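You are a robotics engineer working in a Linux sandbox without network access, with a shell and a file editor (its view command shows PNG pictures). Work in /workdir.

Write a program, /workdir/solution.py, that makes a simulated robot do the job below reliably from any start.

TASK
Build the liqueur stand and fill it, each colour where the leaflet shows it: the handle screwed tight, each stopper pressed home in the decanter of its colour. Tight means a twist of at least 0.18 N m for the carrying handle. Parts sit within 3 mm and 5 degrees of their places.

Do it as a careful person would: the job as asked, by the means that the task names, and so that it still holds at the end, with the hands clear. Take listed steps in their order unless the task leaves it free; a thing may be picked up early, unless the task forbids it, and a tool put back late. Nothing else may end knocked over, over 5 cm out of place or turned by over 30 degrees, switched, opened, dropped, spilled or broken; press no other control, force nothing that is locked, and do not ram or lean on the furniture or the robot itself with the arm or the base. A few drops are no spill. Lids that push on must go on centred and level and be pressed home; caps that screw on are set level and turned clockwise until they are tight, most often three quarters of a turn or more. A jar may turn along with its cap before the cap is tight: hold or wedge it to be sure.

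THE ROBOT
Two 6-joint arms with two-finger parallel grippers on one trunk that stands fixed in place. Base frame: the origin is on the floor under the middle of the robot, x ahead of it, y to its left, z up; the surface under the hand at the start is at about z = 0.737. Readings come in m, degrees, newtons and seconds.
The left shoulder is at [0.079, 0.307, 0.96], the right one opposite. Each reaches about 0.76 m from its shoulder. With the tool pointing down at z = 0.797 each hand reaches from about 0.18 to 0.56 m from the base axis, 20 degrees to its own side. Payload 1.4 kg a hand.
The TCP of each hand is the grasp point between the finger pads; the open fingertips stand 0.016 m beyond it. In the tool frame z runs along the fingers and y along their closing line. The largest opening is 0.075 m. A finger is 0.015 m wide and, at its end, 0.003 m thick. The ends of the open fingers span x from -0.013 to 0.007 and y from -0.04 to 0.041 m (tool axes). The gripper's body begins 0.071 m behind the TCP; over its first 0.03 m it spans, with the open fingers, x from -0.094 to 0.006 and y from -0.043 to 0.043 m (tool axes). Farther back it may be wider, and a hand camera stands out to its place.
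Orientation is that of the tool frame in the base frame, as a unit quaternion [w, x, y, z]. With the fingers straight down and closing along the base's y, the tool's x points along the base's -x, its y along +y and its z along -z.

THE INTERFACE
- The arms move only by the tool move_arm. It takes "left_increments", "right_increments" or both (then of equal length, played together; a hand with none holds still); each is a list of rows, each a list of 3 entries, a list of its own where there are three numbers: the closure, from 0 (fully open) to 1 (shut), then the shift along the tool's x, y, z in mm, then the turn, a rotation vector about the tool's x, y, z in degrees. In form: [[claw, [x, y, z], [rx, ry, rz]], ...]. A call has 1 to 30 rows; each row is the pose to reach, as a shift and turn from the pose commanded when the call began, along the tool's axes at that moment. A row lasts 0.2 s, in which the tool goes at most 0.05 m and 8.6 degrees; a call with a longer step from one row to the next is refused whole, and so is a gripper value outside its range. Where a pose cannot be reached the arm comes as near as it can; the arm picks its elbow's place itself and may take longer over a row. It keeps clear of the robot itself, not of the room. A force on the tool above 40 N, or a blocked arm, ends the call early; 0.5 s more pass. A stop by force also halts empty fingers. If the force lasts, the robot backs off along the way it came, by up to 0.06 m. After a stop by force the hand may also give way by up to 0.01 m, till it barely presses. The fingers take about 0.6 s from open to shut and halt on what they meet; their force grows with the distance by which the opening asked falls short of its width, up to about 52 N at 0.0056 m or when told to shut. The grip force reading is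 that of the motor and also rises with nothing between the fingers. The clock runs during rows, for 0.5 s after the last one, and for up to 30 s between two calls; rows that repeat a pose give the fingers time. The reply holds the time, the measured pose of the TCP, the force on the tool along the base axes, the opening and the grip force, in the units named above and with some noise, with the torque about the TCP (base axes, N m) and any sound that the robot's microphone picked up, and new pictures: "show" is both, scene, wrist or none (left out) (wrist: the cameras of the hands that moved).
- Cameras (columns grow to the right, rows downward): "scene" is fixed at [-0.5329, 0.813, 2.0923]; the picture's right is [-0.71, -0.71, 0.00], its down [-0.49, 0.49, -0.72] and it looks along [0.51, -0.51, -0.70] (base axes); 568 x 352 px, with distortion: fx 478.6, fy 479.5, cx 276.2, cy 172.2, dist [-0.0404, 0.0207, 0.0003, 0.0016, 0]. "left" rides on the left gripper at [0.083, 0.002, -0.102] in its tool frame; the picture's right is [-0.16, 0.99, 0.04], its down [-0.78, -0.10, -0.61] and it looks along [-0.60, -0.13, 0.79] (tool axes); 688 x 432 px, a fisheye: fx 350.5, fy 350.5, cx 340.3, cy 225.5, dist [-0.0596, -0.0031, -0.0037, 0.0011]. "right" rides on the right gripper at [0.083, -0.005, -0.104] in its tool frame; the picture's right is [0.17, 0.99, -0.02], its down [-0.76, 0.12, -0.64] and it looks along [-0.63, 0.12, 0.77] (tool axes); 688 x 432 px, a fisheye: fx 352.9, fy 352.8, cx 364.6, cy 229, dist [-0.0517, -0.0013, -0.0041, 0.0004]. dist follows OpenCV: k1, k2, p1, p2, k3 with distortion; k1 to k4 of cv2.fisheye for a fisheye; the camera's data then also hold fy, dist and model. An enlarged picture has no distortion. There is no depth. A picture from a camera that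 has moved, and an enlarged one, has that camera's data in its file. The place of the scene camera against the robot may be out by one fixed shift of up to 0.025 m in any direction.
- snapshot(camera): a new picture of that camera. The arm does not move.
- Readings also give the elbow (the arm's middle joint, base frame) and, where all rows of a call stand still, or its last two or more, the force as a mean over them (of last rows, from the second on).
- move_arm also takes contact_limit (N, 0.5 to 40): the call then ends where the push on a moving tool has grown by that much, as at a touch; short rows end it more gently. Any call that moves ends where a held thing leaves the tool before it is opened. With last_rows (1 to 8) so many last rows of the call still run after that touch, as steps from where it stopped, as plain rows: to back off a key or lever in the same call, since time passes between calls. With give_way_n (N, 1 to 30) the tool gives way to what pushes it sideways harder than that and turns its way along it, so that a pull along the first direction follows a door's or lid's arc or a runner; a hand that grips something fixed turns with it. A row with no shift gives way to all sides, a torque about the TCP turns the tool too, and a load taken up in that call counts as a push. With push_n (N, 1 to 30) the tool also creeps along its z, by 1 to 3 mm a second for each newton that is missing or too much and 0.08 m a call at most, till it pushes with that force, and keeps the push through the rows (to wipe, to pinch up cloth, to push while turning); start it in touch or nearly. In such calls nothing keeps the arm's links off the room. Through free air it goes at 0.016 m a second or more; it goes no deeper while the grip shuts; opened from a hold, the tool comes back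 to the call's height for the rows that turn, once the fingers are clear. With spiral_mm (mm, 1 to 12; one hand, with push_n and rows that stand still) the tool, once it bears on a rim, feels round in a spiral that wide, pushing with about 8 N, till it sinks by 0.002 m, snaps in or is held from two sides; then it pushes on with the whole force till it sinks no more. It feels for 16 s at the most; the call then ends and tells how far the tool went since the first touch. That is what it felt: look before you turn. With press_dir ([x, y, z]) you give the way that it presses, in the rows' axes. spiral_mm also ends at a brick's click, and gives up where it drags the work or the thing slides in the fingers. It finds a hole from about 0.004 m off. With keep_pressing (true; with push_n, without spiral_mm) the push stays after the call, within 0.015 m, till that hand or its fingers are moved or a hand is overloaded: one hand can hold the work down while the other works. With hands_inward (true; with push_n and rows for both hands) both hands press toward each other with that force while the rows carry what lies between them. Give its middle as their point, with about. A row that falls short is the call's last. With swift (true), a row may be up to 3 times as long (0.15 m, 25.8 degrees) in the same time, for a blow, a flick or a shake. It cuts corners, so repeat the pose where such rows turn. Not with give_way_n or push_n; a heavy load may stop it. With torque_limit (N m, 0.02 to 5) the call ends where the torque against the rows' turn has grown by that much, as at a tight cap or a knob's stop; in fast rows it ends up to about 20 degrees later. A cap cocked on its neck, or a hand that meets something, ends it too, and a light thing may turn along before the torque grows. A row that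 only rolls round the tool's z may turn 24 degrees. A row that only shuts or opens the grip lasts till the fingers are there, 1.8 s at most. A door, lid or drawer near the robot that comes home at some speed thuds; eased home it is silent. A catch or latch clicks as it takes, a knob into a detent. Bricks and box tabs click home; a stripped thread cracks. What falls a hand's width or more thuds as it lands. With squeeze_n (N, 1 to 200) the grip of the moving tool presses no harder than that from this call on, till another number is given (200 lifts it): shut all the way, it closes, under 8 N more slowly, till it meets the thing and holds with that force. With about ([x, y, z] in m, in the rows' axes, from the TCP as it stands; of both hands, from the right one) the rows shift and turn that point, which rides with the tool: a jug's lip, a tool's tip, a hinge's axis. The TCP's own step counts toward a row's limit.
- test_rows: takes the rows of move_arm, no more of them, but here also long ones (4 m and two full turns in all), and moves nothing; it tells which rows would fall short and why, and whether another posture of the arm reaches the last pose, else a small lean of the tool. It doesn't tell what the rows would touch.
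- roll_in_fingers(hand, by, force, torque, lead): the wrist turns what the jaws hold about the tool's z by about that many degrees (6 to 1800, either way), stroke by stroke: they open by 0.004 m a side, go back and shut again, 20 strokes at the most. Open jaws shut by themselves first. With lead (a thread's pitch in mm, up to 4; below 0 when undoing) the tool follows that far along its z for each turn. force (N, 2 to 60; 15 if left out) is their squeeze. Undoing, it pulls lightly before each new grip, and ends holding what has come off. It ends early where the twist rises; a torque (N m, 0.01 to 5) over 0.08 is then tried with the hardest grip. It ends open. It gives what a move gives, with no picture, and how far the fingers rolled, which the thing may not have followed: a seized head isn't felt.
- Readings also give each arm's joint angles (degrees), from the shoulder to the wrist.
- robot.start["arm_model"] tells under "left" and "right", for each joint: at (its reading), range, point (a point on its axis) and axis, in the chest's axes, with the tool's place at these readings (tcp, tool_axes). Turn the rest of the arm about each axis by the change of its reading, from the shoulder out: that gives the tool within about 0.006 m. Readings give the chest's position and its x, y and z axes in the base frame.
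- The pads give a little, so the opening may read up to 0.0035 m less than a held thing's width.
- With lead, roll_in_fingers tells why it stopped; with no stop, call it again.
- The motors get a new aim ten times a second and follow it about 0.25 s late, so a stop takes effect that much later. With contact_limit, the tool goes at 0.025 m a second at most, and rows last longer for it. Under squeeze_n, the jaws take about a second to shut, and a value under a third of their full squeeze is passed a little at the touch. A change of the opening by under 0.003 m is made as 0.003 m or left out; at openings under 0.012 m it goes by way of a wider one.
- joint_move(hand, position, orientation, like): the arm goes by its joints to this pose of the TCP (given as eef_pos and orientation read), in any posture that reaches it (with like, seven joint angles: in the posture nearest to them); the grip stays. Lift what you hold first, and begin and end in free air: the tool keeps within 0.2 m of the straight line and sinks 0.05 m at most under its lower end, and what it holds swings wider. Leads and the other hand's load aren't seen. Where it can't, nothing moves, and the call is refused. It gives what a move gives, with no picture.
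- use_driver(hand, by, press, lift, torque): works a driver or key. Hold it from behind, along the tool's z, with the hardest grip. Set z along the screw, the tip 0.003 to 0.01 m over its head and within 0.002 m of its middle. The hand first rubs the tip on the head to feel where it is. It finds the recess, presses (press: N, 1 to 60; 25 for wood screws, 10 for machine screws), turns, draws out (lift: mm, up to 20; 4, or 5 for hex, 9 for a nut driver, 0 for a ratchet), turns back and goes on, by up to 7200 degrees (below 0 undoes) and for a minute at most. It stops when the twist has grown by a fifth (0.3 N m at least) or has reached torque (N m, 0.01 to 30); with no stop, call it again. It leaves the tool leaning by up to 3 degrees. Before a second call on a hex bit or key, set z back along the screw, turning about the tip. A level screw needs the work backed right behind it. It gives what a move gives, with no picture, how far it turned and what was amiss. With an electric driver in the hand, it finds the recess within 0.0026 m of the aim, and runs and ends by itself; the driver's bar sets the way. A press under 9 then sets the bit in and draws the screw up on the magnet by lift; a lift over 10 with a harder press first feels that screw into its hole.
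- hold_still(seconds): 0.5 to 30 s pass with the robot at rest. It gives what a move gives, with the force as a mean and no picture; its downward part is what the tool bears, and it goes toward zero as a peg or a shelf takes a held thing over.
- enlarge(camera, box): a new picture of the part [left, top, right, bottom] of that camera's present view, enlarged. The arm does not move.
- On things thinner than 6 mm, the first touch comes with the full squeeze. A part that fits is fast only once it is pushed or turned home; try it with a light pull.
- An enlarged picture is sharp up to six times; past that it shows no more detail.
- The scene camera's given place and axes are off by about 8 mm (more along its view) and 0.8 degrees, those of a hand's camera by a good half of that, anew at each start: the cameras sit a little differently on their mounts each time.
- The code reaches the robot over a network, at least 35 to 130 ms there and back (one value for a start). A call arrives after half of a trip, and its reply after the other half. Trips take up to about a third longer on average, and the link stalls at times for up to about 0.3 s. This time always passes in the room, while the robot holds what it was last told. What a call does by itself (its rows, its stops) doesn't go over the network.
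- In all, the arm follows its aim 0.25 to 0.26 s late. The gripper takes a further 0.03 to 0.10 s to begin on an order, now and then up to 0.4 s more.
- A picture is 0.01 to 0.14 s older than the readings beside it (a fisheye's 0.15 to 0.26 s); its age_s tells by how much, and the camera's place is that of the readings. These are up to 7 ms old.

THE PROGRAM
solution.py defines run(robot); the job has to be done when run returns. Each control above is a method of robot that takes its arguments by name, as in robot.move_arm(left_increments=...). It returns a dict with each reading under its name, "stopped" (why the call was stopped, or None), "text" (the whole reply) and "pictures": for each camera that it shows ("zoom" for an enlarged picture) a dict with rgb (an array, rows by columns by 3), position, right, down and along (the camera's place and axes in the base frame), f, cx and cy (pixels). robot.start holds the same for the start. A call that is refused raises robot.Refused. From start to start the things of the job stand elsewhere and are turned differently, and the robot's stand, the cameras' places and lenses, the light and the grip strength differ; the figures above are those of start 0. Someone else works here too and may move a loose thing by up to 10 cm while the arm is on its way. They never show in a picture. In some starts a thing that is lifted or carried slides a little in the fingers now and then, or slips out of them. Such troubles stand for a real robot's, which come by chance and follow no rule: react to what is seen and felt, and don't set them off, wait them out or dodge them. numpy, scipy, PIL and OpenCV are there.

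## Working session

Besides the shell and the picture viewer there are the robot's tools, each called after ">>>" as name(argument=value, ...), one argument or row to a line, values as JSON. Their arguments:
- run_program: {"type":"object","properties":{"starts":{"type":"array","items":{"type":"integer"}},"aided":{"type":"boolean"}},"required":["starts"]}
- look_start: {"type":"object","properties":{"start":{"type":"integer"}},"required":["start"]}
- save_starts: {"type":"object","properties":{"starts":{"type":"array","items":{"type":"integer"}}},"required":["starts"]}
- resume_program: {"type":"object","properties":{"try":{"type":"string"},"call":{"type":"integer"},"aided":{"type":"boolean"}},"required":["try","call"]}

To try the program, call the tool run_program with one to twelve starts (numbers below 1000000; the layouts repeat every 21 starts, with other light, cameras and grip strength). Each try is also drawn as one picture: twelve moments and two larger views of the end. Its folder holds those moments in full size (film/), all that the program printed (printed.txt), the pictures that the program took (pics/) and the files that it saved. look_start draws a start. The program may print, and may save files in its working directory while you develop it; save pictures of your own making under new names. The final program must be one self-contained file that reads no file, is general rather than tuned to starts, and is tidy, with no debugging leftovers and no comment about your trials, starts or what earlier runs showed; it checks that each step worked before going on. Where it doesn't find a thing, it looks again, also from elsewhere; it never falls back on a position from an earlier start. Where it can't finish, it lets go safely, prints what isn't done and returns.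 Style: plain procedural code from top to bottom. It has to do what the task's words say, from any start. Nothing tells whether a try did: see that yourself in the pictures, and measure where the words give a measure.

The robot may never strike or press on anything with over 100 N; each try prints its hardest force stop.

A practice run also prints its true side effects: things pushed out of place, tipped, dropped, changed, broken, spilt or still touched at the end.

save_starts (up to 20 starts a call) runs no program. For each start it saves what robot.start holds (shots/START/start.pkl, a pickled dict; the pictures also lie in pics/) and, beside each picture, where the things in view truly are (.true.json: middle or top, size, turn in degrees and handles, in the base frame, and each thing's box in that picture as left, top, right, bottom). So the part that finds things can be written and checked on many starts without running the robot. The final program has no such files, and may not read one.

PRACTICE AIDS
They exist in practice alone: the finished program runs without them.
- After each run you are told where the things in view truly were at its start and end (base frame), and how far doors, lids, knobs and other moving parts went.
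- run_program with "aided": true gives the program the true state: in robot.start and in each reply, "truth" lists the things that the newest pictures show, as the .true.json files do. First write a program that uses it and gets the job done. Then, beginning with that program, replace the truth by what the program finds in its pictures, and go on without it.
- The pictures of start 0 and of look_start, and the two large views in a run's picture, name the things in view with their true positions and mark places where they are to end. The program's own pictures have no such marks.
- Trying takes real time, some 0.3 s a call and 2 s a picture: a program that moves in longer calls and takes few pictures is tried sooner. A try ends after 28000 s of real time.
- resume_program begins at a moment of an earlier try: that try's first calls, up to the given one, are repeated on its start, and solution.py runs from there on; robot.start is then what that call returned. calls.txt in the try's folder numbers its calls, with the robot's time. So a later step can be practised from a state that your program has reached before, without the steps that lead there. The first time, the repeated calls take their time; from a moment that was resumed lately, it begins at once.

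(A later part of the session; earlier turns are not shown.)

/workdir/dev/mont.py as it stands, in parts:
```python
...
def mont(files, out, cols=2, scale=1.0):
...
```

```bash
cd /workdir; cat dev/k.py dev/e2.py dev/lib.py dev/rep.py dev/mont.py
```

```text
import time, pickle
import numpy as np, cv2
from scipy.spatial.transform import Rotation
np.set_printoptions(precision=4,suppress=True,linewidth=200)
SIDE={'left':1,'right':-1}
R0=np.array([[0,0,1.],[0,1,0],[-1,0,0]])
TOOL=np.array([0.044,0,0.1663])
UP,FORE,FA=0.264,np.hypot(.245,.06),np.arctan2(.06,.245)
def rot(v): return Rotation.from_rotvec(v).as_matrix()
def rv(R): return Rotation.from_matrix(R).as_rotvec()
def rx(a): return rot([a,0,0])
def ry(a): return rot([0,a,0])
def rz(a): return rot([0,0,a])
def pose(p,R):
    T=np.eye(4);T[:3,:3]=R;T[:3,3]=p;return T
def fk(h,q):
    R=rz(q[0]);p=np.array([.06,.3*SIDE[h],.96])+R@[.02,0,0]
    R=R@ry(q[1]);p=p+R@[0,0,.264]
    R=R@ry(q[2]);p=p+R@[.245,0,.06]
    R=R@ry(q[3]);p=p+R@[.074,0,0]
    R=R@rz(q[4])@rx(q[5])@R0
    return pose(p+R@TOOL,R)
def ik(h,T):
    R=T[:3,:3];W=T[:3,3]-R@TOOL-[.06,.3*SIDE[h],.96]
    a=np.arctan2(W[1],W[0]);M=rz(-a)@R@R0.T
    b=np.arcsin(np.clip(M[1,0],-1,1));ph=np.arctan2(-M[2,0],M[0,0]);r=np.arctan2(-M[1,2],M[1,1])
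    x=np.hypot(W[0],W[1])-.02-.074*np.cos(ph);z=W[2]+.074*np.sin(ph);d=np.hypot(x,z)
    if d>UP+FORE-1e-3 or d<.15: return None
    bend=np.arccos((d*d-UP*UP-FORE*FORE)/(2*UP*FORE))
    s=np.arctan2(x,z)-np.arctan2(FORE*np.sin(bend),UP+FORE*np.cos(bend));e=bend+FA-np.pi/2
    q=np.array([a,s,e,ph-s-e,b,r])
    return q if (abs(np.degrees(q))<[110,85,83,85,75,114]).all() else None
def joints(r,h):
    j=np.radians(r[h+'_joint angles']);s=SIDE[h]
    return np.array([-s*j[0],j[1],j[3]-np.pi/2,j[4],s*(j[5]-np.pi/2),-s*j[6]])
def readpose(r,h):
    q=list(r[h+'_orientation']);return pose(r[h+'_eef_pos'],Rotation.from_quat(q[1:]+q[:1]).as_matrix())
def proj(c,P,T=None):
    if T is None: T=campose(c)
    X=(np.atleast_2d(P)-T[:3,3])@T[:3,:3]
    m=c.get('model')
    if m=='fisheye':
        r=np.hypot(X[:,0],X[:,1]);th=np.arctan2(r,X[:,2]);k=c['dist']
        d=th*(1+k[0]*th**2+k[1]*th**4+k[2]*th**6+k[3]*th**8)/r
    else:
        d=1/X[:,2]
        if m=='radial':
            r2=(X[:,0]**2+X[:,1]**2)*d*d;d=d*(1+c['dist'][0]*r2+c['dist'][1]*r2*r2)
    return np.c_[c['f']*d*X[:,0]+c['cx'],c.get('fy',c['f'])*d*X[:,1]+c['cy']]
def campose(c):
    R=Rotation.from_matrix(np.c_[c['right'],c['down'],c['along']]).as_matrix()
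    return pose(c['position'],R)
S={}
def init(robot):
    S['robot']=robot;S['r']=robot.start;S['log']=[]
    for h in SIDE:
        S[h]={'cmd':readpose(robot.start,h),'claw':0.}
        if h in robot.start.get('pictures',{}):
            S[h]['cam']=robot.start['pictures'][h]
            S[h]['mount']=np.linalg.inv(S[h]['cmd'])@campose(S[h]['cam'])
def send(h,Ts,claws=None,**kw):
    for k in range(0,len(Ts),30):
        inv=np.linalg.inv(S[h]['cmd']);rows=[]
        for i,T in enumerate(Ts[k:k+30]):
            D=inv@T;rows.append([float(S[h]['claw'] if claws is None else claws[k+i]),(D[:3,3]*1000).tolist(),np.degrees(rv(D[:3,:3])).tolist()])
        t=time.time()
        r=S['r']=S['robot'].move_arm(**{h+'_increments':rows},**kw)
        S['dt']=time.time()-t
        S[h]['cmd']=T
        if r['stopped']: print('STOP',r['text']);S[h]['cmd']=readpose(r,h);break
    if claws is not None: S[h]['claw']=claws[-1]
    return r
def jmove(h,q,hold=2,**kw):
    q0=ik(h,S[h]['cmd'])
    if q0 is None: q0=joints(S['r'],h)
    for n in range(2,200):
        u=np.arange(n+1)/n;u=u*u*(3-2*u)
        Ts=[fk(h,q0+(q-q0)*t) for t in u]
        if all(np.linalg.norm(a[:3,3]-b[:3,3])<.045 and np.linalg.norm(rv(a[:3,:3].T@b[:3,:3]))<np.radians(7.5) for a,b in zip(Ts,Ts[1:])): break
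    return send(h,Ts[1:]+Ts[-1:]*hold,**kw)
def lmove(h,T,n,hold=0,**kw):
    A=S[h]['cmd'];w=rv(A[:3,:3].T@T[:3,:3])
    Ts=[pose(A[:3,3]+(T[:3,3]-A[:3,3])*t,A[:3,:3]@rot(w*t)) for t in np.arange(1,n+1)/n]
    return send(h,Ts+Ts[-1:]*hold,**kw)
def zoom(cam,P,rad):
    if cam=='scene': c=S['robot'].start['pictures']['scene'];T=campose(c)
    else: c=S[cam]['cam'];T=readpose(S['r'],cam)@S[cam]['mount']
    u=proj(c,P,T)[0];k=c['f']*rad/np.linalg.norm(P-T[:3,3]);H,W=c['rgb'].shape[:2]
    box=[int(max(0,u[0]-k)),int(max(0,u[1]-k)),int(min(W,u[0]+k)),int(min(H,u[1]+k))]
    return S['robot'].enlarge(camera=cam,box=box)
def X(x): return pose(x[3:6],rot(x[:3]))
CAL={'left':(np.r_[np.radians([-0.24,0.03,0.41]),-.0053,-.0009,.0101],np.radians([1.37,0.25,0.33,3.54+.4,-1.71,0.35]),np.r_[np.radians([-0.57,0.01,1.12]),-.0043,-.0143,.0009]),
     'right':(np.r_[np.radians([0.09,0.27,-0.33]),.001,.0015,.0008],np.radians([-0.41,0.47,-0.66,4.5+.4,-1.28,-0.23]),np.r_[np.radians([-0.43,-0.34,-0.62]),.0075,-.0093,.0016])}
def run(robot):
    init(robot)
    rng=np.random.default_rng(1)
    base=[t for t in robot.start['truth'] if 'base' in t['name']][0]
    B=pose([*base['centre'][:2],base['foot_top_z'][0]+.017],rz(np.radians(base['yaw'])))
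    Wd={h:B@X(CAL[h][2])@np.linalg.inv(B) for h in SIDE}
    park={h:np.radians([45*SIDE[h],-10,0,70,0,0]) for h in SIDE}
    for h in SIDE: jmove(h,park[h])
    data=[]
    sc=robot.start['pictures']['scene']['position']
    h='left'
    for name,v,claw in [('y',[0,1,0],0),('-y',[0,-1,0],0),('x',[1,0,0],0),('-x',[-1,0,0],0),('-x1',[-1,0,0],.7),('z',[0,0,1],0)]:
        best=None
        for i in range(3000):
            p=rng.uniform([.3,.1,1.],[.55,.5,1.15]);d=sc-p;d/=np.linalg.norm(d)
            R=rot(d*rng.uniform(-3.14,3.14))@Rotation.align_vectors([d],[v])[0].as_matrix()
            T=pose(p,R);q=ik(h,Wd[h]@T)
            if q is None or (T@[.1,0,-.1,1])[2]<.95 or (T@[-.04,0,-.2,1])[2]<.98 or abs(q[0])>.8: continue
            if best is None or np.abs(q).sum()<best[0]: best=(np.abs(q).sum(),q,T)
        if best is None: print('no',name);continue
        S[h]['claw']=claw
        r=jmove(h,best[1]-CAL[h][1],hold=4);T=np.linalg.inv(Wd[h])@fk(h,joints(r,h)+CAL[h][1])
        for c,rad in(([-.02,0,-.11,1],.17),([0,0,-.04,1],.075)):
            try: data.append({'name':name,'T':T,'z':zoom('scene',(T@c)[:3],rad)['pictures']['zoom']})
            except robot.Refused as e: print(e)
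        jmove(h,park[h])
    S[h]['claw']=0
    tr=robot.start['truth']
    g=lambda n,i=0:[t for t in tr if n in t['name']][i]
    for h,t,rad,els in [('left',g('pillar',3),.035,[28,45,75]),('left',g('plate'),.14,[85,60]),('left',g('base'),.04,[30,50]),('right',g('stopper'),.03,[88,50,45]),('right',g('glass',2),.04,[30,50,75]),('right',g('decanter',1),.075,[30,50,70]),('right',g('handle'),.075,[80,45,40])]:
        P=np.array(t['centre'])
        for el in els:
            for i in range(20000):
                az=rng.uniform(-3.14,3.14);e=np.radians(el-i*.001);d=np.array([np.cos(az)*np.cos(e),np.sin(az)*np.cos(e),-np.sin(e)])
                C=P-d*(rng.uniform(.2,.3+i*1e-5)+(.2 if rad>.1 else 0))
                v=np.array([-np.tan(np.radians(rng.uniform(14,20) if rad>.1 else rng.uniform(15,45))),0,1]);v/=np.linalg.norm(v)
                R=rot(d*rng.uniform(-3.14,3.14))@Rotation.align_vectors([d],[v])[0].as_matrix()
                T=pose(C-R@S[h]['mount'][:3,3],R);q=ik(h,Wd[h]@T)
                if not(q is None or T[2,3]<.9 or C[2]<.9 or T[0,3]>.6 or T[0,3]<.25 or C[0]<.2 or q[2]<-1.1): break
            else: print('none',t['name'],el);continue
            r=jmove(h,q-CAL[h][1],hold=3);qr=joints(r,h)
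            Tc=np.linalg.inv(Wd[h])@fk(h,qr+CAL[h][1])@X(CAL[h][0])@S[h]['mount']
            Pn=(readpose(r,h)@S[h]['mount']@np.linalg.inv(Tc)@[*P,1])[:3]
            data.append({'name':t['name'],'t':t,'Tc':Tc,'z':zoom(h,Pn,rad)['pictures']['zoom']})
        jmove(h,park[h])
    for h in SIDE:
      jmove(h,np.radians([0,10,-10,70,0,0]))
      for claw in(0,.4,.7,1):
        S[h]['claw']=claw;r=lmove(h,S[h]['cmd'],5)
        data.append({'name':'fing','h':h,'r':r,'z':robot.enlarge(camera=h,box=[210,110,490,390])['pictures']['zoom']})
    pickle.dump((robot.start,data),open('data.pkl','wb'))
import glob, pickle, time, sys, json
for _f in sorted(glob.glob('/workdir/src/*.py')): exec(compile(open(_f).read(),_f,'exec'))
from mont import mont
np.set_printoptions(precision=3,suppress=True,linewidth=200)
if 'TIP' not in globals(): TIP=.016
def draw(view,things,im=None,col=(0,255,0),spacing=7):
    if im is None: im=view['rgb'][...,::-1].copy()
    for t in things:
        if t['T'] is None or (t['kind'] not in PROFILE and t['kind'] not in SLAB): continue
        X=inverse(view['T'])@t['T'];P,D=seen_outline(view,t,X,spacing)
        for u in project(view,to_world(X,P)): cv2.circle(im,(int(round(u[0]*8)),int(round(u[1]*8))),7,col,-1,cv2.LINE_AA,3)
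    return im
def rep(f,*pairs):
    f='/workdir/src/'+f if '/' not in f else f
    s=open(f).read()
    for a,b in zip(pairs[::2],pairs[1::2]):
        assert s.count(a)==1,(s.count(a),a)
        s=s.replace(a,b)
    open(f,'w').write(s)
def setfn(f,name,text):
    import re
    f='/workdir/src/'+f if '/' not in f else f
    s=open(f).read()
    m=re.search(r'^def '+name+r'\(.*?(?=^\S|\Z)',s,re.S|re.M) if False else None
    i=s.index('\ndef '+name+'(')+1
    m=re.search(r'\n\n\n(?=\S|\Z)',s[i:])
    j=i+m.end() if m else len(s)
    open(f,'w').write(s[:i]+(text.strip('\n')+'\n\n\n' if text.strip() else '')+s[j:])
import sys, cv2, numpy as np
def mont(files, out, cols=2, scale=1.0):
    ims=[cv2.imread(f) if isinstance(f,str) else f for f in files]
    ims=[cv2.resize(i,None,fx=scale,fy=scale,interpolation=cv2.INTER_CUBIC if scale>1 else cv2.INTER_AREA) for i in ims]
    h=max(i.shape[0] for i in ims); w=max(i.shape[1] for i in ims)
    rows=(len(ims)+cols-1)//cols
    M=np.zeros((rows*h,cols*w,3),np.uint8)
    for k,i in enumerate(ims):
        M[(k//cols)*h:(k//cols)*h+i.shape[0],(k%cols)*w:(k%cols)*w+i.shape[1]]=i
        if isinstance(files[k],str): cv2.putText(M,'/'.join(files[k].split('/')[-3:]),((k%cols)*w+3,(k//cols)*h+12),0,0.4,(0,255,0),1)
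    cv2.imwrite(out,M)
if __name__=='__main__':
    mont(sys.argv[4:],sys.argv[1],int(sys.argv[2]),float(sys.argv[3]))
```

View /workdir/start0/pics/000_scene.png

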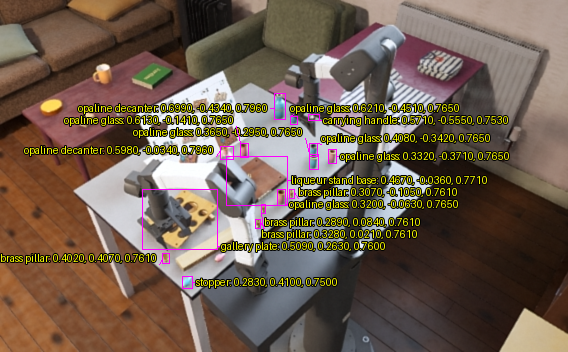

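View /workdir/v/layout.png

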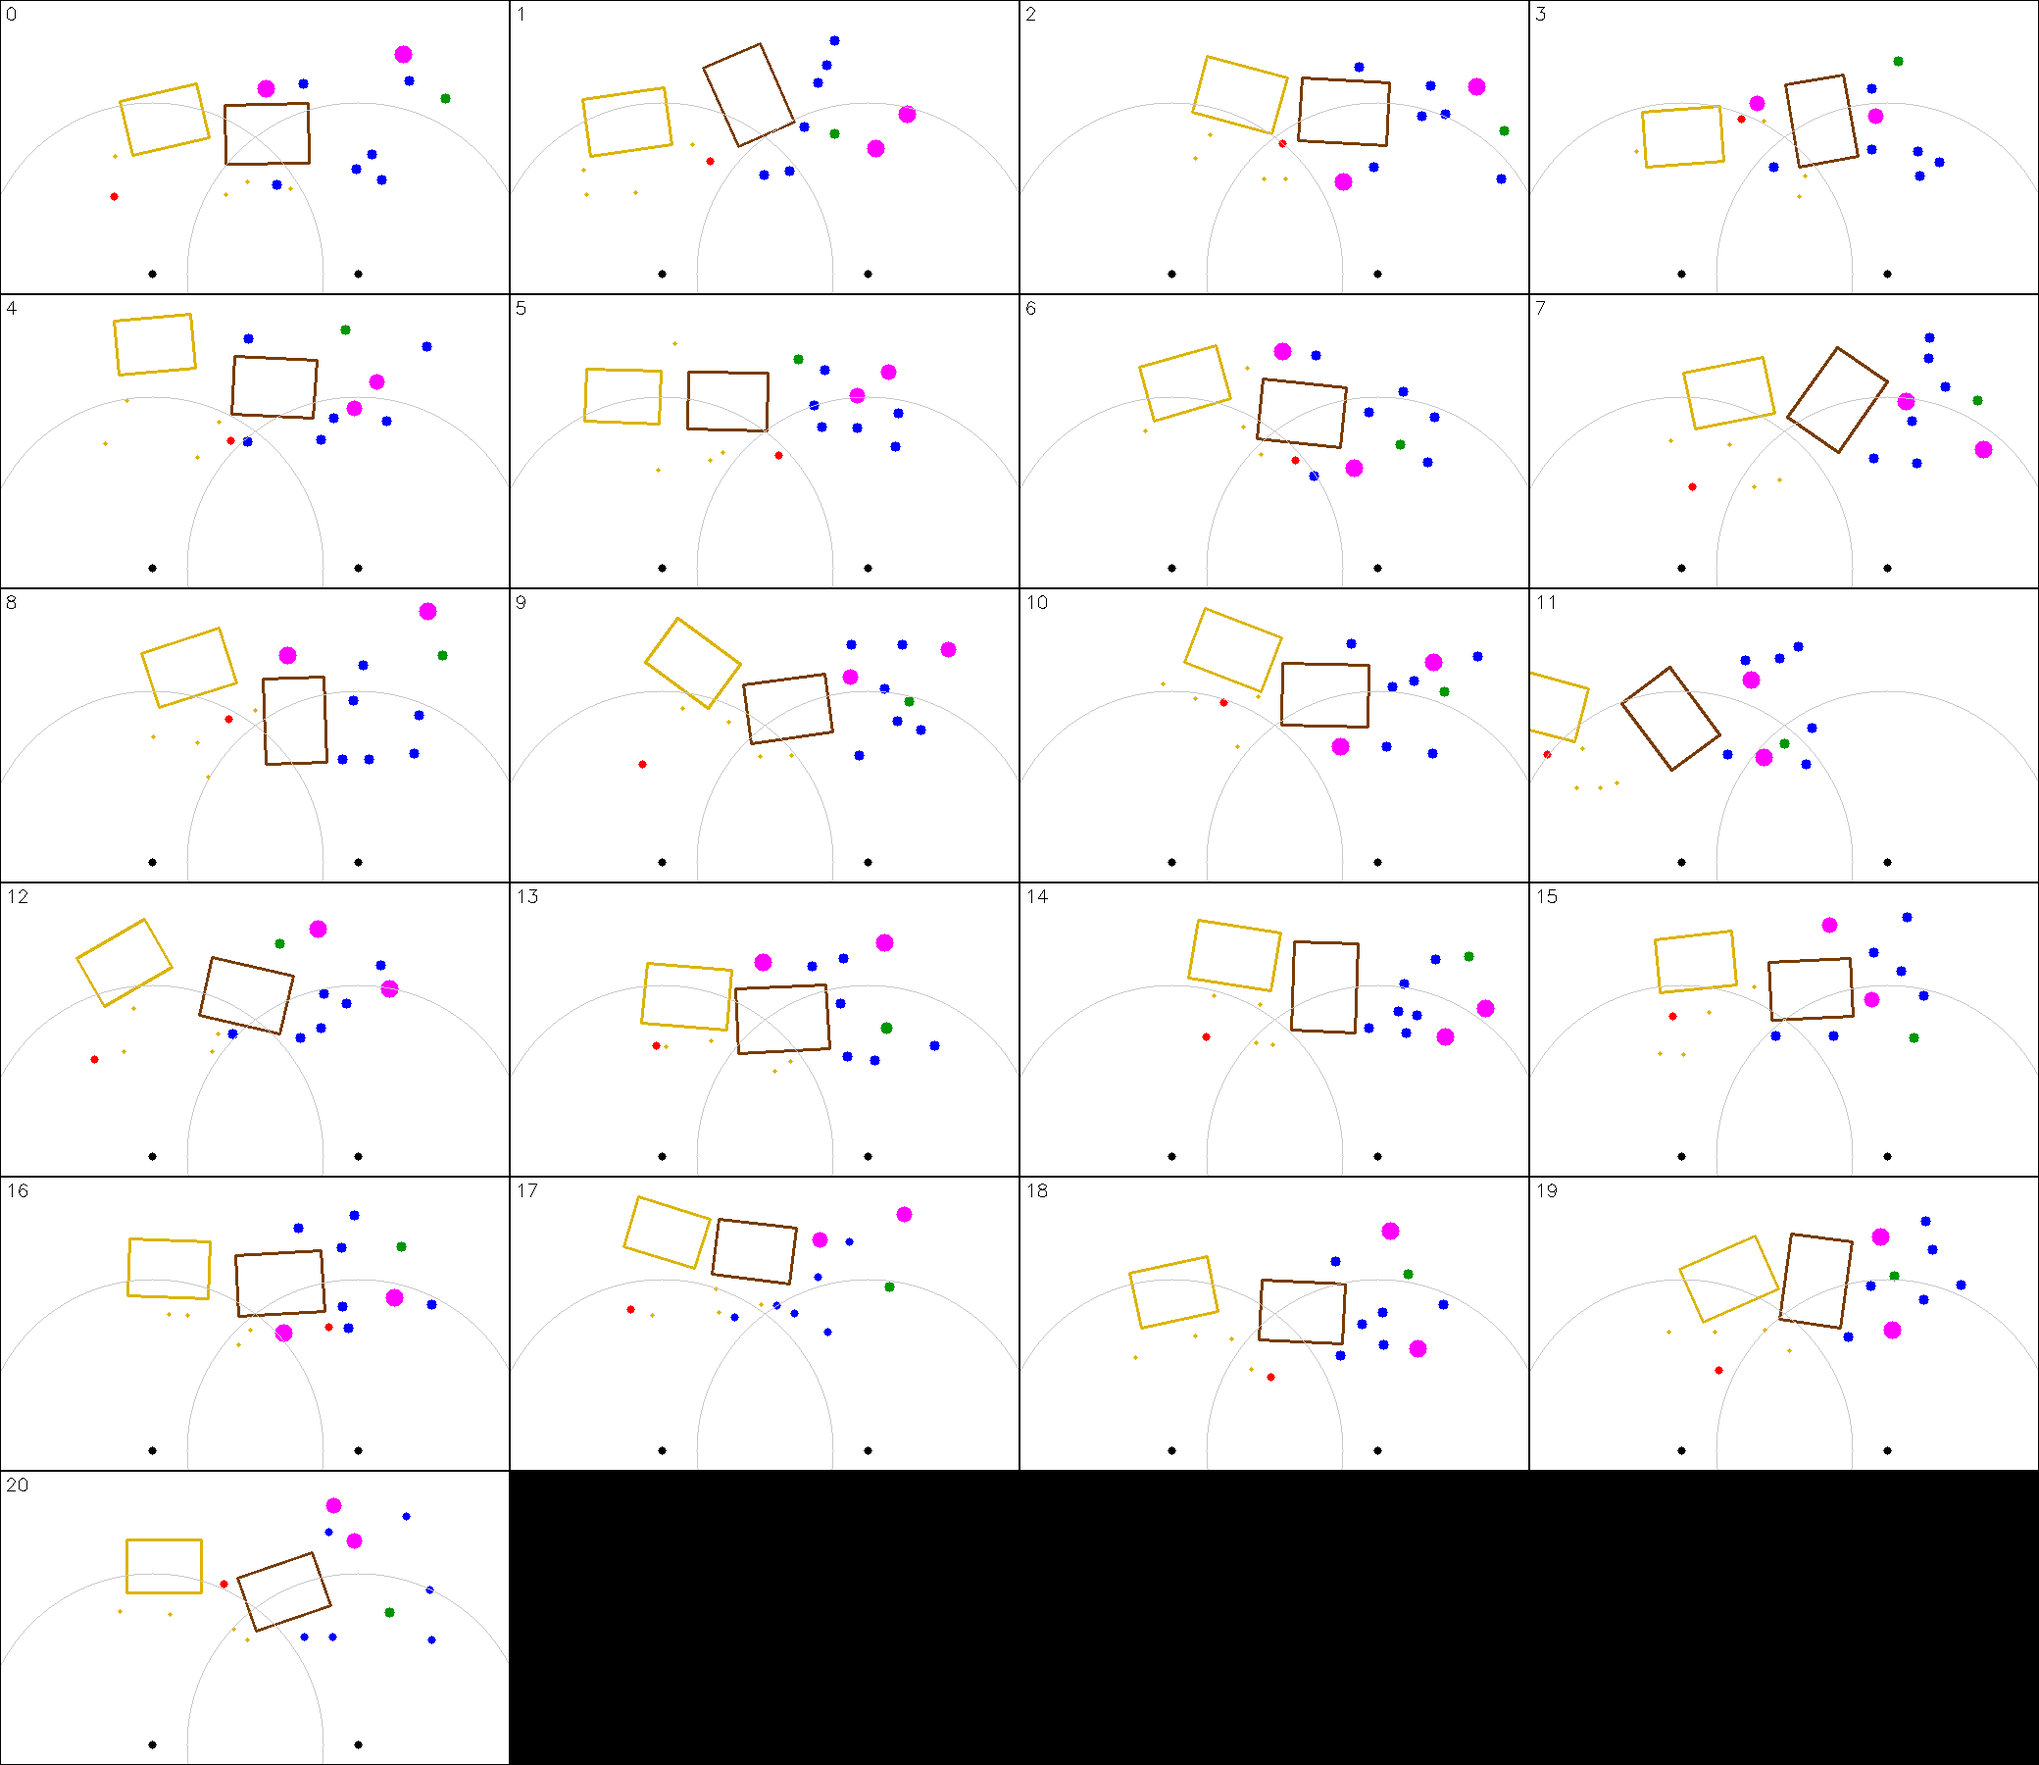

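```bash
cd /workdir; ls v; cat dev/a2.py dev/a3.py dev/e1.py; cat shots/0/pics/000_scene.true.json | head -c 3500
```

```text
a.png
b.png
geo.pkl
layout.png
from k import *
import sys
from scipy.optimize import least_squares
def frames(h,q):
    O=[];A=[]
    p=np.array([.06,.3*SIDE[h],.96]);R=np.eye(3);O.append(p);A.append(R[:,2])
    R=rz(q[0]);p=p+R@[.02,0,0];O.append(p);A.append(R[:,1])
    R=R@ry(q[1]);p=p+R@[0,0,.264];O.append(p);A.append(R[:,1])
    R=R@ry(q[2]);p=p+R@[.245,0,.06];O.append(p);A.append(R[:,1])
    R=R@ry(q[3]);p=p+R@[.074,0,0];O.append(p);A.append(R[:,2])
    R=R@rz(q[4]);O.append(p);A.append(R[:,0])
    return np.array(O),np.array(A)
def grav(h,q):
    O,A=frames(h,q)
    M=[(1,1.4,(O[1]+O[2])/2),(2,1.0,(O[2]+O[3])/2),(3,.45,(O[3]+O[4])/2),(4,.4,O[4]+.02*A[5]),(5,.6,O[4]+.08*A[5])]
    return np.array([sum(np.cross(c-O[j],[0,0,-9.81*m])@A[j] for i,m,c in M if i>=j) for j in range(6)])
def X(x): return pose(x[3:6],rot(x[:3]))
if __name__=='__main__':
 for run in sys.argv[1:]:
  st,B,out=pickle.load(open(run+'/fit.pkl','rb'))
  _,data=pickle.load(open(run+'/data.pkl','rb'))
  for h in SIDE:
    V=[o for o in out if o['h']==h]
    for o in V:
        o['T']=readpose(o['r'],h);o['qr']=joints(o['r'],h);o['M']=np.linalg.inv(fk(h,o['qr']))@campose(o['z']);o['g']=grav(h,o['qr'])
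        o['dir']=np.sign(o['q']-data[o['n']-1]['q'])
    print(run,h,len(V),'fk check',np.abs([fk(h,o['qr'])[:3,3]-o['T'][:3,3] for o in V]).max(0))
    for name,use in [('mount',[1,1,0,0,0]),('+off',[1,1,1,0,0]),('+grav',[1,1,1,1,0]),('+dir',[1,1,1,1,1])]:
        sig=np.r_[[.01,.01,.02,.003,.003,.003],[.05]*3+[.01]*3,[.05]*6,[.01]*6,[.01]*6]*np.repeat(use,6)
        def err(x):
            x=x*sig;E=[]
            for o in V:
                T=fk(h,o['qr']+x[12:18]+x[18:24]*o['g']+x[24:30]*o['dir'])@X(x[6:12])@o['M']
                D=np.linalg.inv(B@X(x[:6]))@T@np.linalg.inv(o['Tb'])
                E.append(np.r_[rv(D[:3,:3]),D[:3,3]])
            return np.array(E)
        r=least_squares(lambda x:np.r_[(err(x)/[.003,.003,.002,.0007,.0007,.0007]).ravel(),x],np.zeros(30))
        E=err(r.x);x=r.x*sig
        print('  ',name,np.degrees(E[:,:3].std(0)).round(2),(E[:,3:].std(0)*1000).round(2))
        if name in('+grav','+dir'): print('      base',np.degrees(x[:3]).round(2),(x[3:6]*1000).round(1),'tool',np.degrees(x[6:9]).round(2),(x[9:12]*1000).round(1),'off',np.degrees(x[12:18]).round(2),'g',np.degrees(x[18:24]).round(2),'dir',np.degrees(x[24:]).round(2))
from a2 import *
LINK=np.array([[0,0,0],[.02,0,0],[0,0,.264],[.245,0,.06],[.074,0,0],[0,0,0]]);AX=[2,1,1,1,2,0]
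def rots(v): return Rotation.from_rotvec(v).as_matrix()
def chain(h,Q,tw,sh):
    n=len(Q);R=np.tile(np.eye(3),(n,1,1));p=np.tile([.06,.3*SIDE[h],.96],(n,1));Rs=[]
    for j in range(6):
        p=p+R@(LINK[j]+sh[j]);Rs.append(R);R=R@rots(tw[:,j]);R=R@rots(np.eye(3)[AX[j]]*Q[:,j:j+1])
    R=R@R0;T=np.tile(np.eye(4),(n,1,1));T[:,:3,:3]=R;T[:,:3,3]=p+R@TOOL
    return T,Rs
def moments(h,q):
    O,A=frames(h,q)
    M=[(1,1.4,(O[1]+O[2])/2),(2,1.0,(O[2]+O[3])/2),(3,.45,(O[3]+O[4])/2),(4,.4,O[4]+.02*A[5]),(5,.6,O[4]+.08*A[5])]
    return np.array([sum(np.cross(c-O[j],[0,0,-9.81*m]) for i,m,c in M if i>=j) for j in range(6)])
groups={'obj':[.0,.0,.02,.003,.003,.003],'tool':[.015]*3+[.005]*3,'off':[.02,.02,.02,.05,.03,.03],'g':[.002]*3+[.015]*3,'dir':[.003]*6,'mount':[.01,.01,0,.004,.004,.004],'tw':[.005]*15,'sh':[.001]*15,'bend':[.003,.002,.002,.01,.01,.01],'gain':[.01]*6,'f':[.01],'sg':[.003]*6}
sl={};k=0
for g,v in groups.items(): sl[g]=slice(k,k+len(v));k+=len(v)
sig0=np.concatenate(list(groups.values()))
res={}
for run in sys.argv[1:]:
  st,B,out=pickle.load(open(run+'/fit.pkl','rb'))
  _,data=pickle.load(open(run+'/data.pkl','rb'))
  for h in SIDE:
    V=[o for o in out if o['h']==h]
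    Q=np.array([joints(o['r'],h) for o in V]);M=np.array([np.linalg.inv(fk(h,q))@campose(o['z']) for o,q in zip(V,Q)]);G=np.array([grav(h,q) for q in Q])
    D=np.array([np.sign(o['q']-data[o['n']-1]['q']) for o in V]);Ti=np.linalg.inv([o['Tb'] for o in V])
    Rs=np.array(chain(h,Q,np.zeros((len(Q),6,3)),np.zeros((6,3)))[1]);Mo=np.einsum('jnab,nja->njb',Rs,np.array([moments(h,q) for q in Q]))
    def err(x):
        p={g:x[s] for g,s in sl.items()}
        tw=np.vstack([p['mount'][:3],p['tw'].reshape(5,3)])[None]+Mo*p['bend'][None,:,None];sh=np.vstack([p['mount'][3:],p['sh'].reshape(5,3)])
        T=chain(h,Q+p['off']+p['g']*G+p['dir']*D+p['gain']*(Q-Q.mean(0))+p['sg']*np.tanh(G/.1),tw,sh)[0]@X(p['tool'])@M
        Tj=Ti.copy();Tj[:,2,3]*=1+p['f']
        E=np.linalg.inv(B@X(p['obj']))@T@Tj
        return np.c_[Rotation.from_matrix(E[:,:3,:3]).as_rotvec(),E[:,:3,3]]
    W=np.array([.002,.002,.001,.0004,.0004,.0004])
    b=['obj','tool','off','g','dir']
    for extra in [[],['mount'],['bend'],['mount','bend'],['mount','bend','tw'],['mount','bend','sh'],['mount','bend','gain'],['mount','bend','f'],['mount','bend','sg'],['mount','bend','sg','tw','sh','gain']]:
        use=np.zeros(k,bool)
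        for g in b+extra: use[sl[g]]=1
        def ex(y): x=np.zeros(k);x[use]=y*sig0[use];return x
        r=least_squares(lambda y:np.r_[(err(ex(y))/W).ravel(),y],np.zeros(use.sum()),loss='soft_l1',f_scale=2)
        E=err(ex(r.x));x=ex(r.x)
        res.setdefault(tuple(extra),[]).append(np.r_[r.cost+.5*np.linalg.slogdet(r.jac.T@r.jac)[1],np.degrees(np.median(abs(E[:,:3]),0))*1.48,np.median(abs(E[:,3:]),0)*1480])
        if extra==['mount','bend','sg']: print(run,h,*[f"{g} {np.degrees(x[sl[g]]).round(2)[:3 if g=='mount' else 6]}" for g in['off','mount','g','bend','dir','sg']])
for e,v in res.items(): print(e,np.mean(v,0).round(2))
def run(robot):
    init(robot)
    rng=np.random.default_rng(1)
    base=[t for t in robot.start['truth'] if 'base' in t['name']][0]
    B=np.array(base['centre']);B[2]-=.012
    park={h:np.radians([45*SIDE[h],-10,0,70,0,0]) for h in SIDE}
    for h in SIDE: jmove(h,park[h])
    t=time.time();robot.snapshot(camera='scene');print('scene',time.time()-t)
    data=[]
    for h in SIDE:
        Q=[]
        while len(Q)<36:
            d=rng.normal(size=3);d[2]=-abs(d[2]);d/=np.linalg.norm(d)
            if d[2]>-.45: continue
            C=B-d*rng.uniform(.28,.55)
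            v=np.array([-np.tan(np.radians(rng.uniform(14,20))),rng.uniform(-.4,.4),1]);v/=np.linalg.norm(v)
            R=rot(d*rng.uniform(-3.14,3.14))@Rotation.align_vectors([d],[v])[0].as_matrix()
            T=pose(C-R@S[h]['mount'][:3,3],R);q=ik(h,T)
            if q is None or T[2,3]<.93 or T[0,3]>B[0]+.03 or T[0,3]<.28 or C[0]<.24 or C[0]>B[0]+.03 or q[2]<-1.0: continue
            Q.append(q)
        cur=park[h];O=[]
        while Q:
            i=int(np.argmin([np.abs(q-cur).sum() for q in Q]));cur=Q.pop(i);O.append(cur)
        for q in O:
            r=jmove(h,q);dt=S['dt']
            E=np.linalg.inv(S[h]['cmd'])@readpose(r,h)
            t=time.time();f=robot.snapshot(camera=h);t1=time.time()
            z=zoom(h,B,.17);t2=time.time()
            print(h,r['clock'],np.degrees(q).round(0),np.degrees(joints(r,h)-q).round(2),((readpose(r,h)[:3,3]-S[h]['cmd'][:3,3])*1000).round(1),r[h+'_wrist_force'],r[h+'_torque'],round(dt,2),round(t1-t,2),round(t2-t1,2))
            data.append({'h':h,'q':q,'r':r,'f':f['pictures'][h],'z':z['pictures']['zoom']})
            if len(data)%6==0:
                try: zoom('scene',(readpose(r,h)@[0,0,-.1,1])[:3],.16)
                except robot.Refused as e: print(e)
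        jmove(h,park[h])
    print({k:v for k,v in f.items() if k!='pictures'}, f['pictures'][h].keys())
    print({k:v for k,v in z.items() if k!='pictures'})
    print(r)
    pickle.dump((robot.start,data),open('data.pkl','wb'))
{"time_s": 0.0, "things": [{"name": "liqueur stand base", "centre": [0.467, -0.036, 0.771], "size": [0.243, 0.173, 0.067], "yaw": -89.0, "tilt": 0, "foot_top_z": [0.737, 0.804], "box": [226, 156, 287, 205]}, {"name": "brass pillar", "centre": [0.402, 0.407, 0.761], "size": [0.016, 0.016, 0.048], "yaw": -72.0, "tilt": 0, "foot_top_z": [0.737, 0.785], "box": [162, 253, 169, 263]}, {"name": "brass pillar", "centre": [0.289, 0.084, 0.761], "size": [0.016, 0.016, 0.048], "yaw": 51.0, "tilt": 0, "foot_top_z": [0.737, 0.785], "box": [255, 219, 260, 228]}, {"name": "brass pillar", "centre": [0.328, 0.021, 0.761], "size": [0.016, 0.016, 0.048], "yaw": -171.0, "tilt": 0, "foot_top_z": [0.737, 0.785], "box": [261, 204, 265, 213]}, {"name": "brass pillar", "centre": [0.307, -0.105, 0.761], "size": [0.016, 0.016, 0.048], "yaw": -133.0, "tilt": 0, "foot_top_z": [0.737, 0.785], "box": [289, 189, 294, 198]}, {"name": "gallery plate", "centre": [0.509, 0.263, 0.76], "size": [0.229, 0.161, 0.005], "yaw": 103.0, "tilt": 0, "foot_top_z": [0.758, 0.763], "box": [142, 189, 217, 249]}, {"name": "opaline glass", "centre": [0.408, -0.342, 0.765], "size": [0.03, 0.03, 0.056], "yaw": 113.0, "tilt": 0, "foot_top_z": [0.737, 0.793], "box": [309, 143, 317, 156]}, {"name": "opaline glass", "centre": [0.365, -0.295, 0.765], "size": [0.03, 0.03, 0.056], "yaw": 34.0, "tilt": 0, "foot_top_z": [0.737, 0.793], "box": [309, 154, 318, 169]}, {"name": "opaline glass", "centre": [0.621, -0.451, 0.765], "size": [0.03, 0.03, 0.056], "yaw": -155.0, "tilt": 0, "foot_top_z": [0.737, 0.793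], "box": [290, 116, 297, 124]}, {"name": "opaline glass", "centre": [0.332, -0.371, 0.765], "size": [0.03, 0.03, 0.056], "yaw": -56.0, "tilt": 0, "foot_top_z": [0.737, 0.793], "box": [328, 149, 336, 163]}, {"name": "opaline glass", "centre": [0.613, -0.141, 0.765], "size": [0.03, 0.03, 0.056], "yaw": 146.0, "tilt": 0, "foot_top_z": [0.737, 0.793], "box": [240, 143, 248, 157]}, {"name": "opaline glass", "centre": [0.32, -0.063, 0.765], "size": [0.03, 0.03, 0.056], "yaw": -49.0, "tilt": 0, "foot_top_z": [0.737, 0.793], "box": [277, 189, 285, 205]}, {"name": "opaline decanter", "centre": [0.699, -0.434, 0.796], "size": [0.052, 0.052, 0.117], "yaw": 141.0, "tilt": 0, "foot_top_z": [0.737, 0.855], "box": [274, 93, 285, 119]}, {"name": "opaline decanter", "centre": [0.598, -0.034, 0.796], "size": [0.052, 0.052, 0.117], "yaw": 175.0, "tilt": 0, "foot_top_z": [0.737, 0.855], "box": [220, 146, 233, 159]}, {"name": "carrying handle", "centre": [0.571, -0.555, 0.753], "size": [0.032, 0.032, 0.118], "yaw": -87.0, "tilt": 90, "foot_top_z": [0.737, 0.769], "box": [308, 114, 319, 120]}, {"name": "stopper", "centre": [0.283, 0.41, 0.75], "size": [0.025, 0.025, 0.038], "yaw": -74.0, "tilt": 90, "foot_top_z": [0.737, 0.762], "box": [182, 276, 192, 288]}]}
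```

```bash
cd /workdir/dev; cat > /tmp/m1.py <<'E'
import sys; sys.path.insert(0,'/workdir/dev')
import pickle, cv2
from mont import mont
st,data=pickle.load(open('/workdir/runs/005_start5/data.pkl','rb'))
print([(i,d['name']) for i,d in enumerate(data)])
ims=[d['z']['rgb'][...,::-1].copy() for d in data if 'Tc' in d]
mont(ims,'/workdir/v/a.png',5,0.55)
ims=[d['z']['rgb'][...,::-1].copy() for d in data if d['name']=='fing']
mont(ims,'/workdir/v/b.png',4,0.7)
E
python3 /tmp/m1.py
```

```text
[(0, 'y'), (1, 'y'), (2, 'x'), (3, 'x'), (4, '-x'), (5, '-x'), (6, '-x1'), (7, '-x1'), (8, 'brass pillar'), (9, 'brass pillar'), (10, 'gallery plate'), (11, 'gallery plate'), (12, 'liqueur stand base'), (13, 'liqueur stand base'), (14, 'stopper'), (15, 'stopper'), (16, 'stopper'), (17, 'opaline glass'), (18, 'opaline glass'), (19, 'opaline glass'), (20, 'opaline decanter'), (21, 'opaline decanter'), (22, 'opaline decanter'), (23, 'carrying handle'), (24, 'carrying handle'), (25, 'carrying handle'), (26, 'fing'), (27, 'fing'), (28, 'fing'), (29, 'fing'), (30, 'fing'), (31, 'fing'), (32, 'fing'), (33, 'fing')]
```

View /workdir/v/a.png

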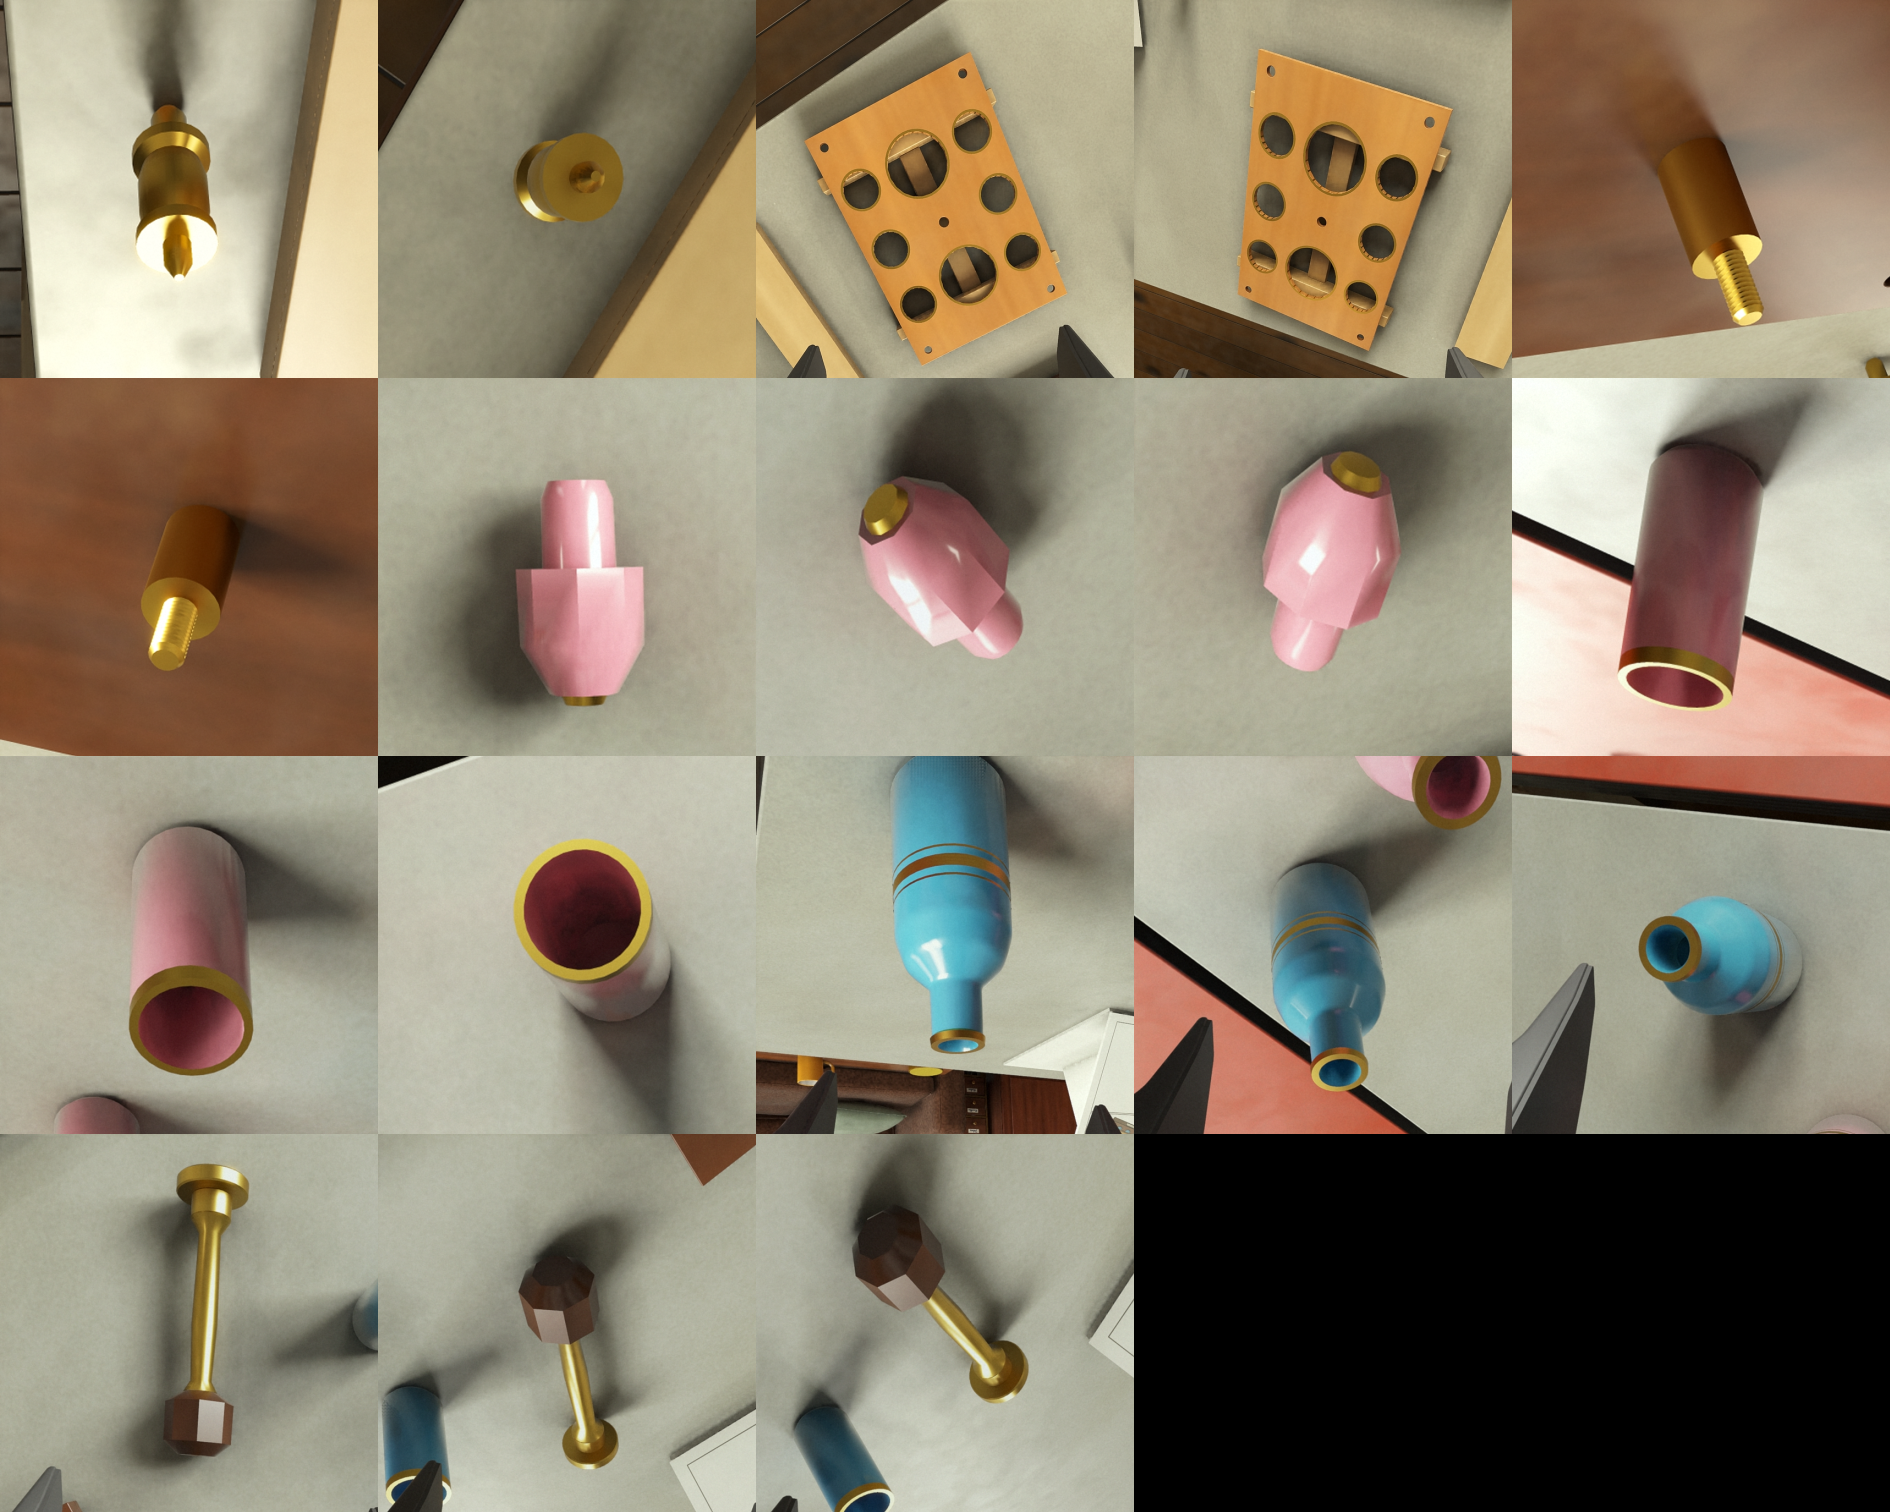

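View /workdir/v/b.png

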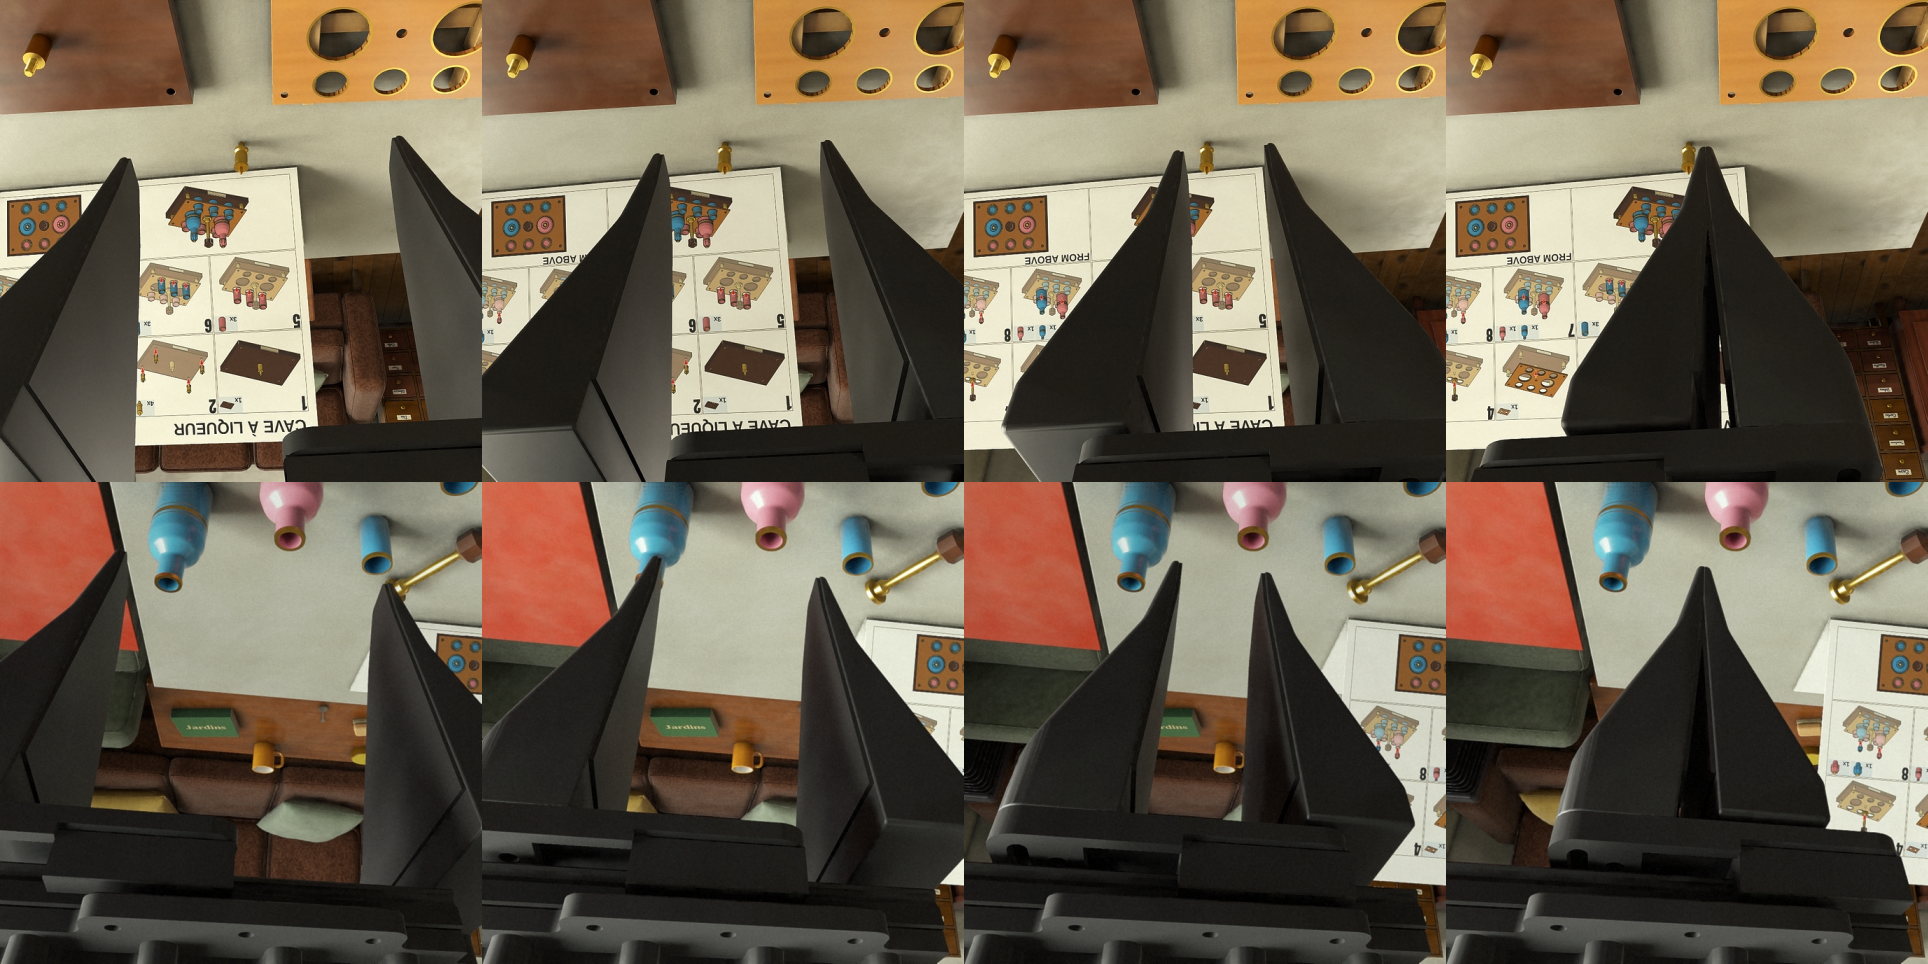

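```bash
cd /workdir/dev; cat > /tmp/m1.py <<'E'
import sys; sys.path.insert(0,'/workdir/dev')
import pickle, cv2
from mont import mont
st,data=pickle.load(open('/workdir/runs/005_start5/data.pkl','rb'))
ims=[d['z']['rgb'][220:660,0:470][::-1,::-1,::-1].copy() for d in (data[26],data[29])]
mont(ims,'/workdir/v/b.png',2,2)
E
python3 /tmp/m1.py
```

```text
(no output)
```

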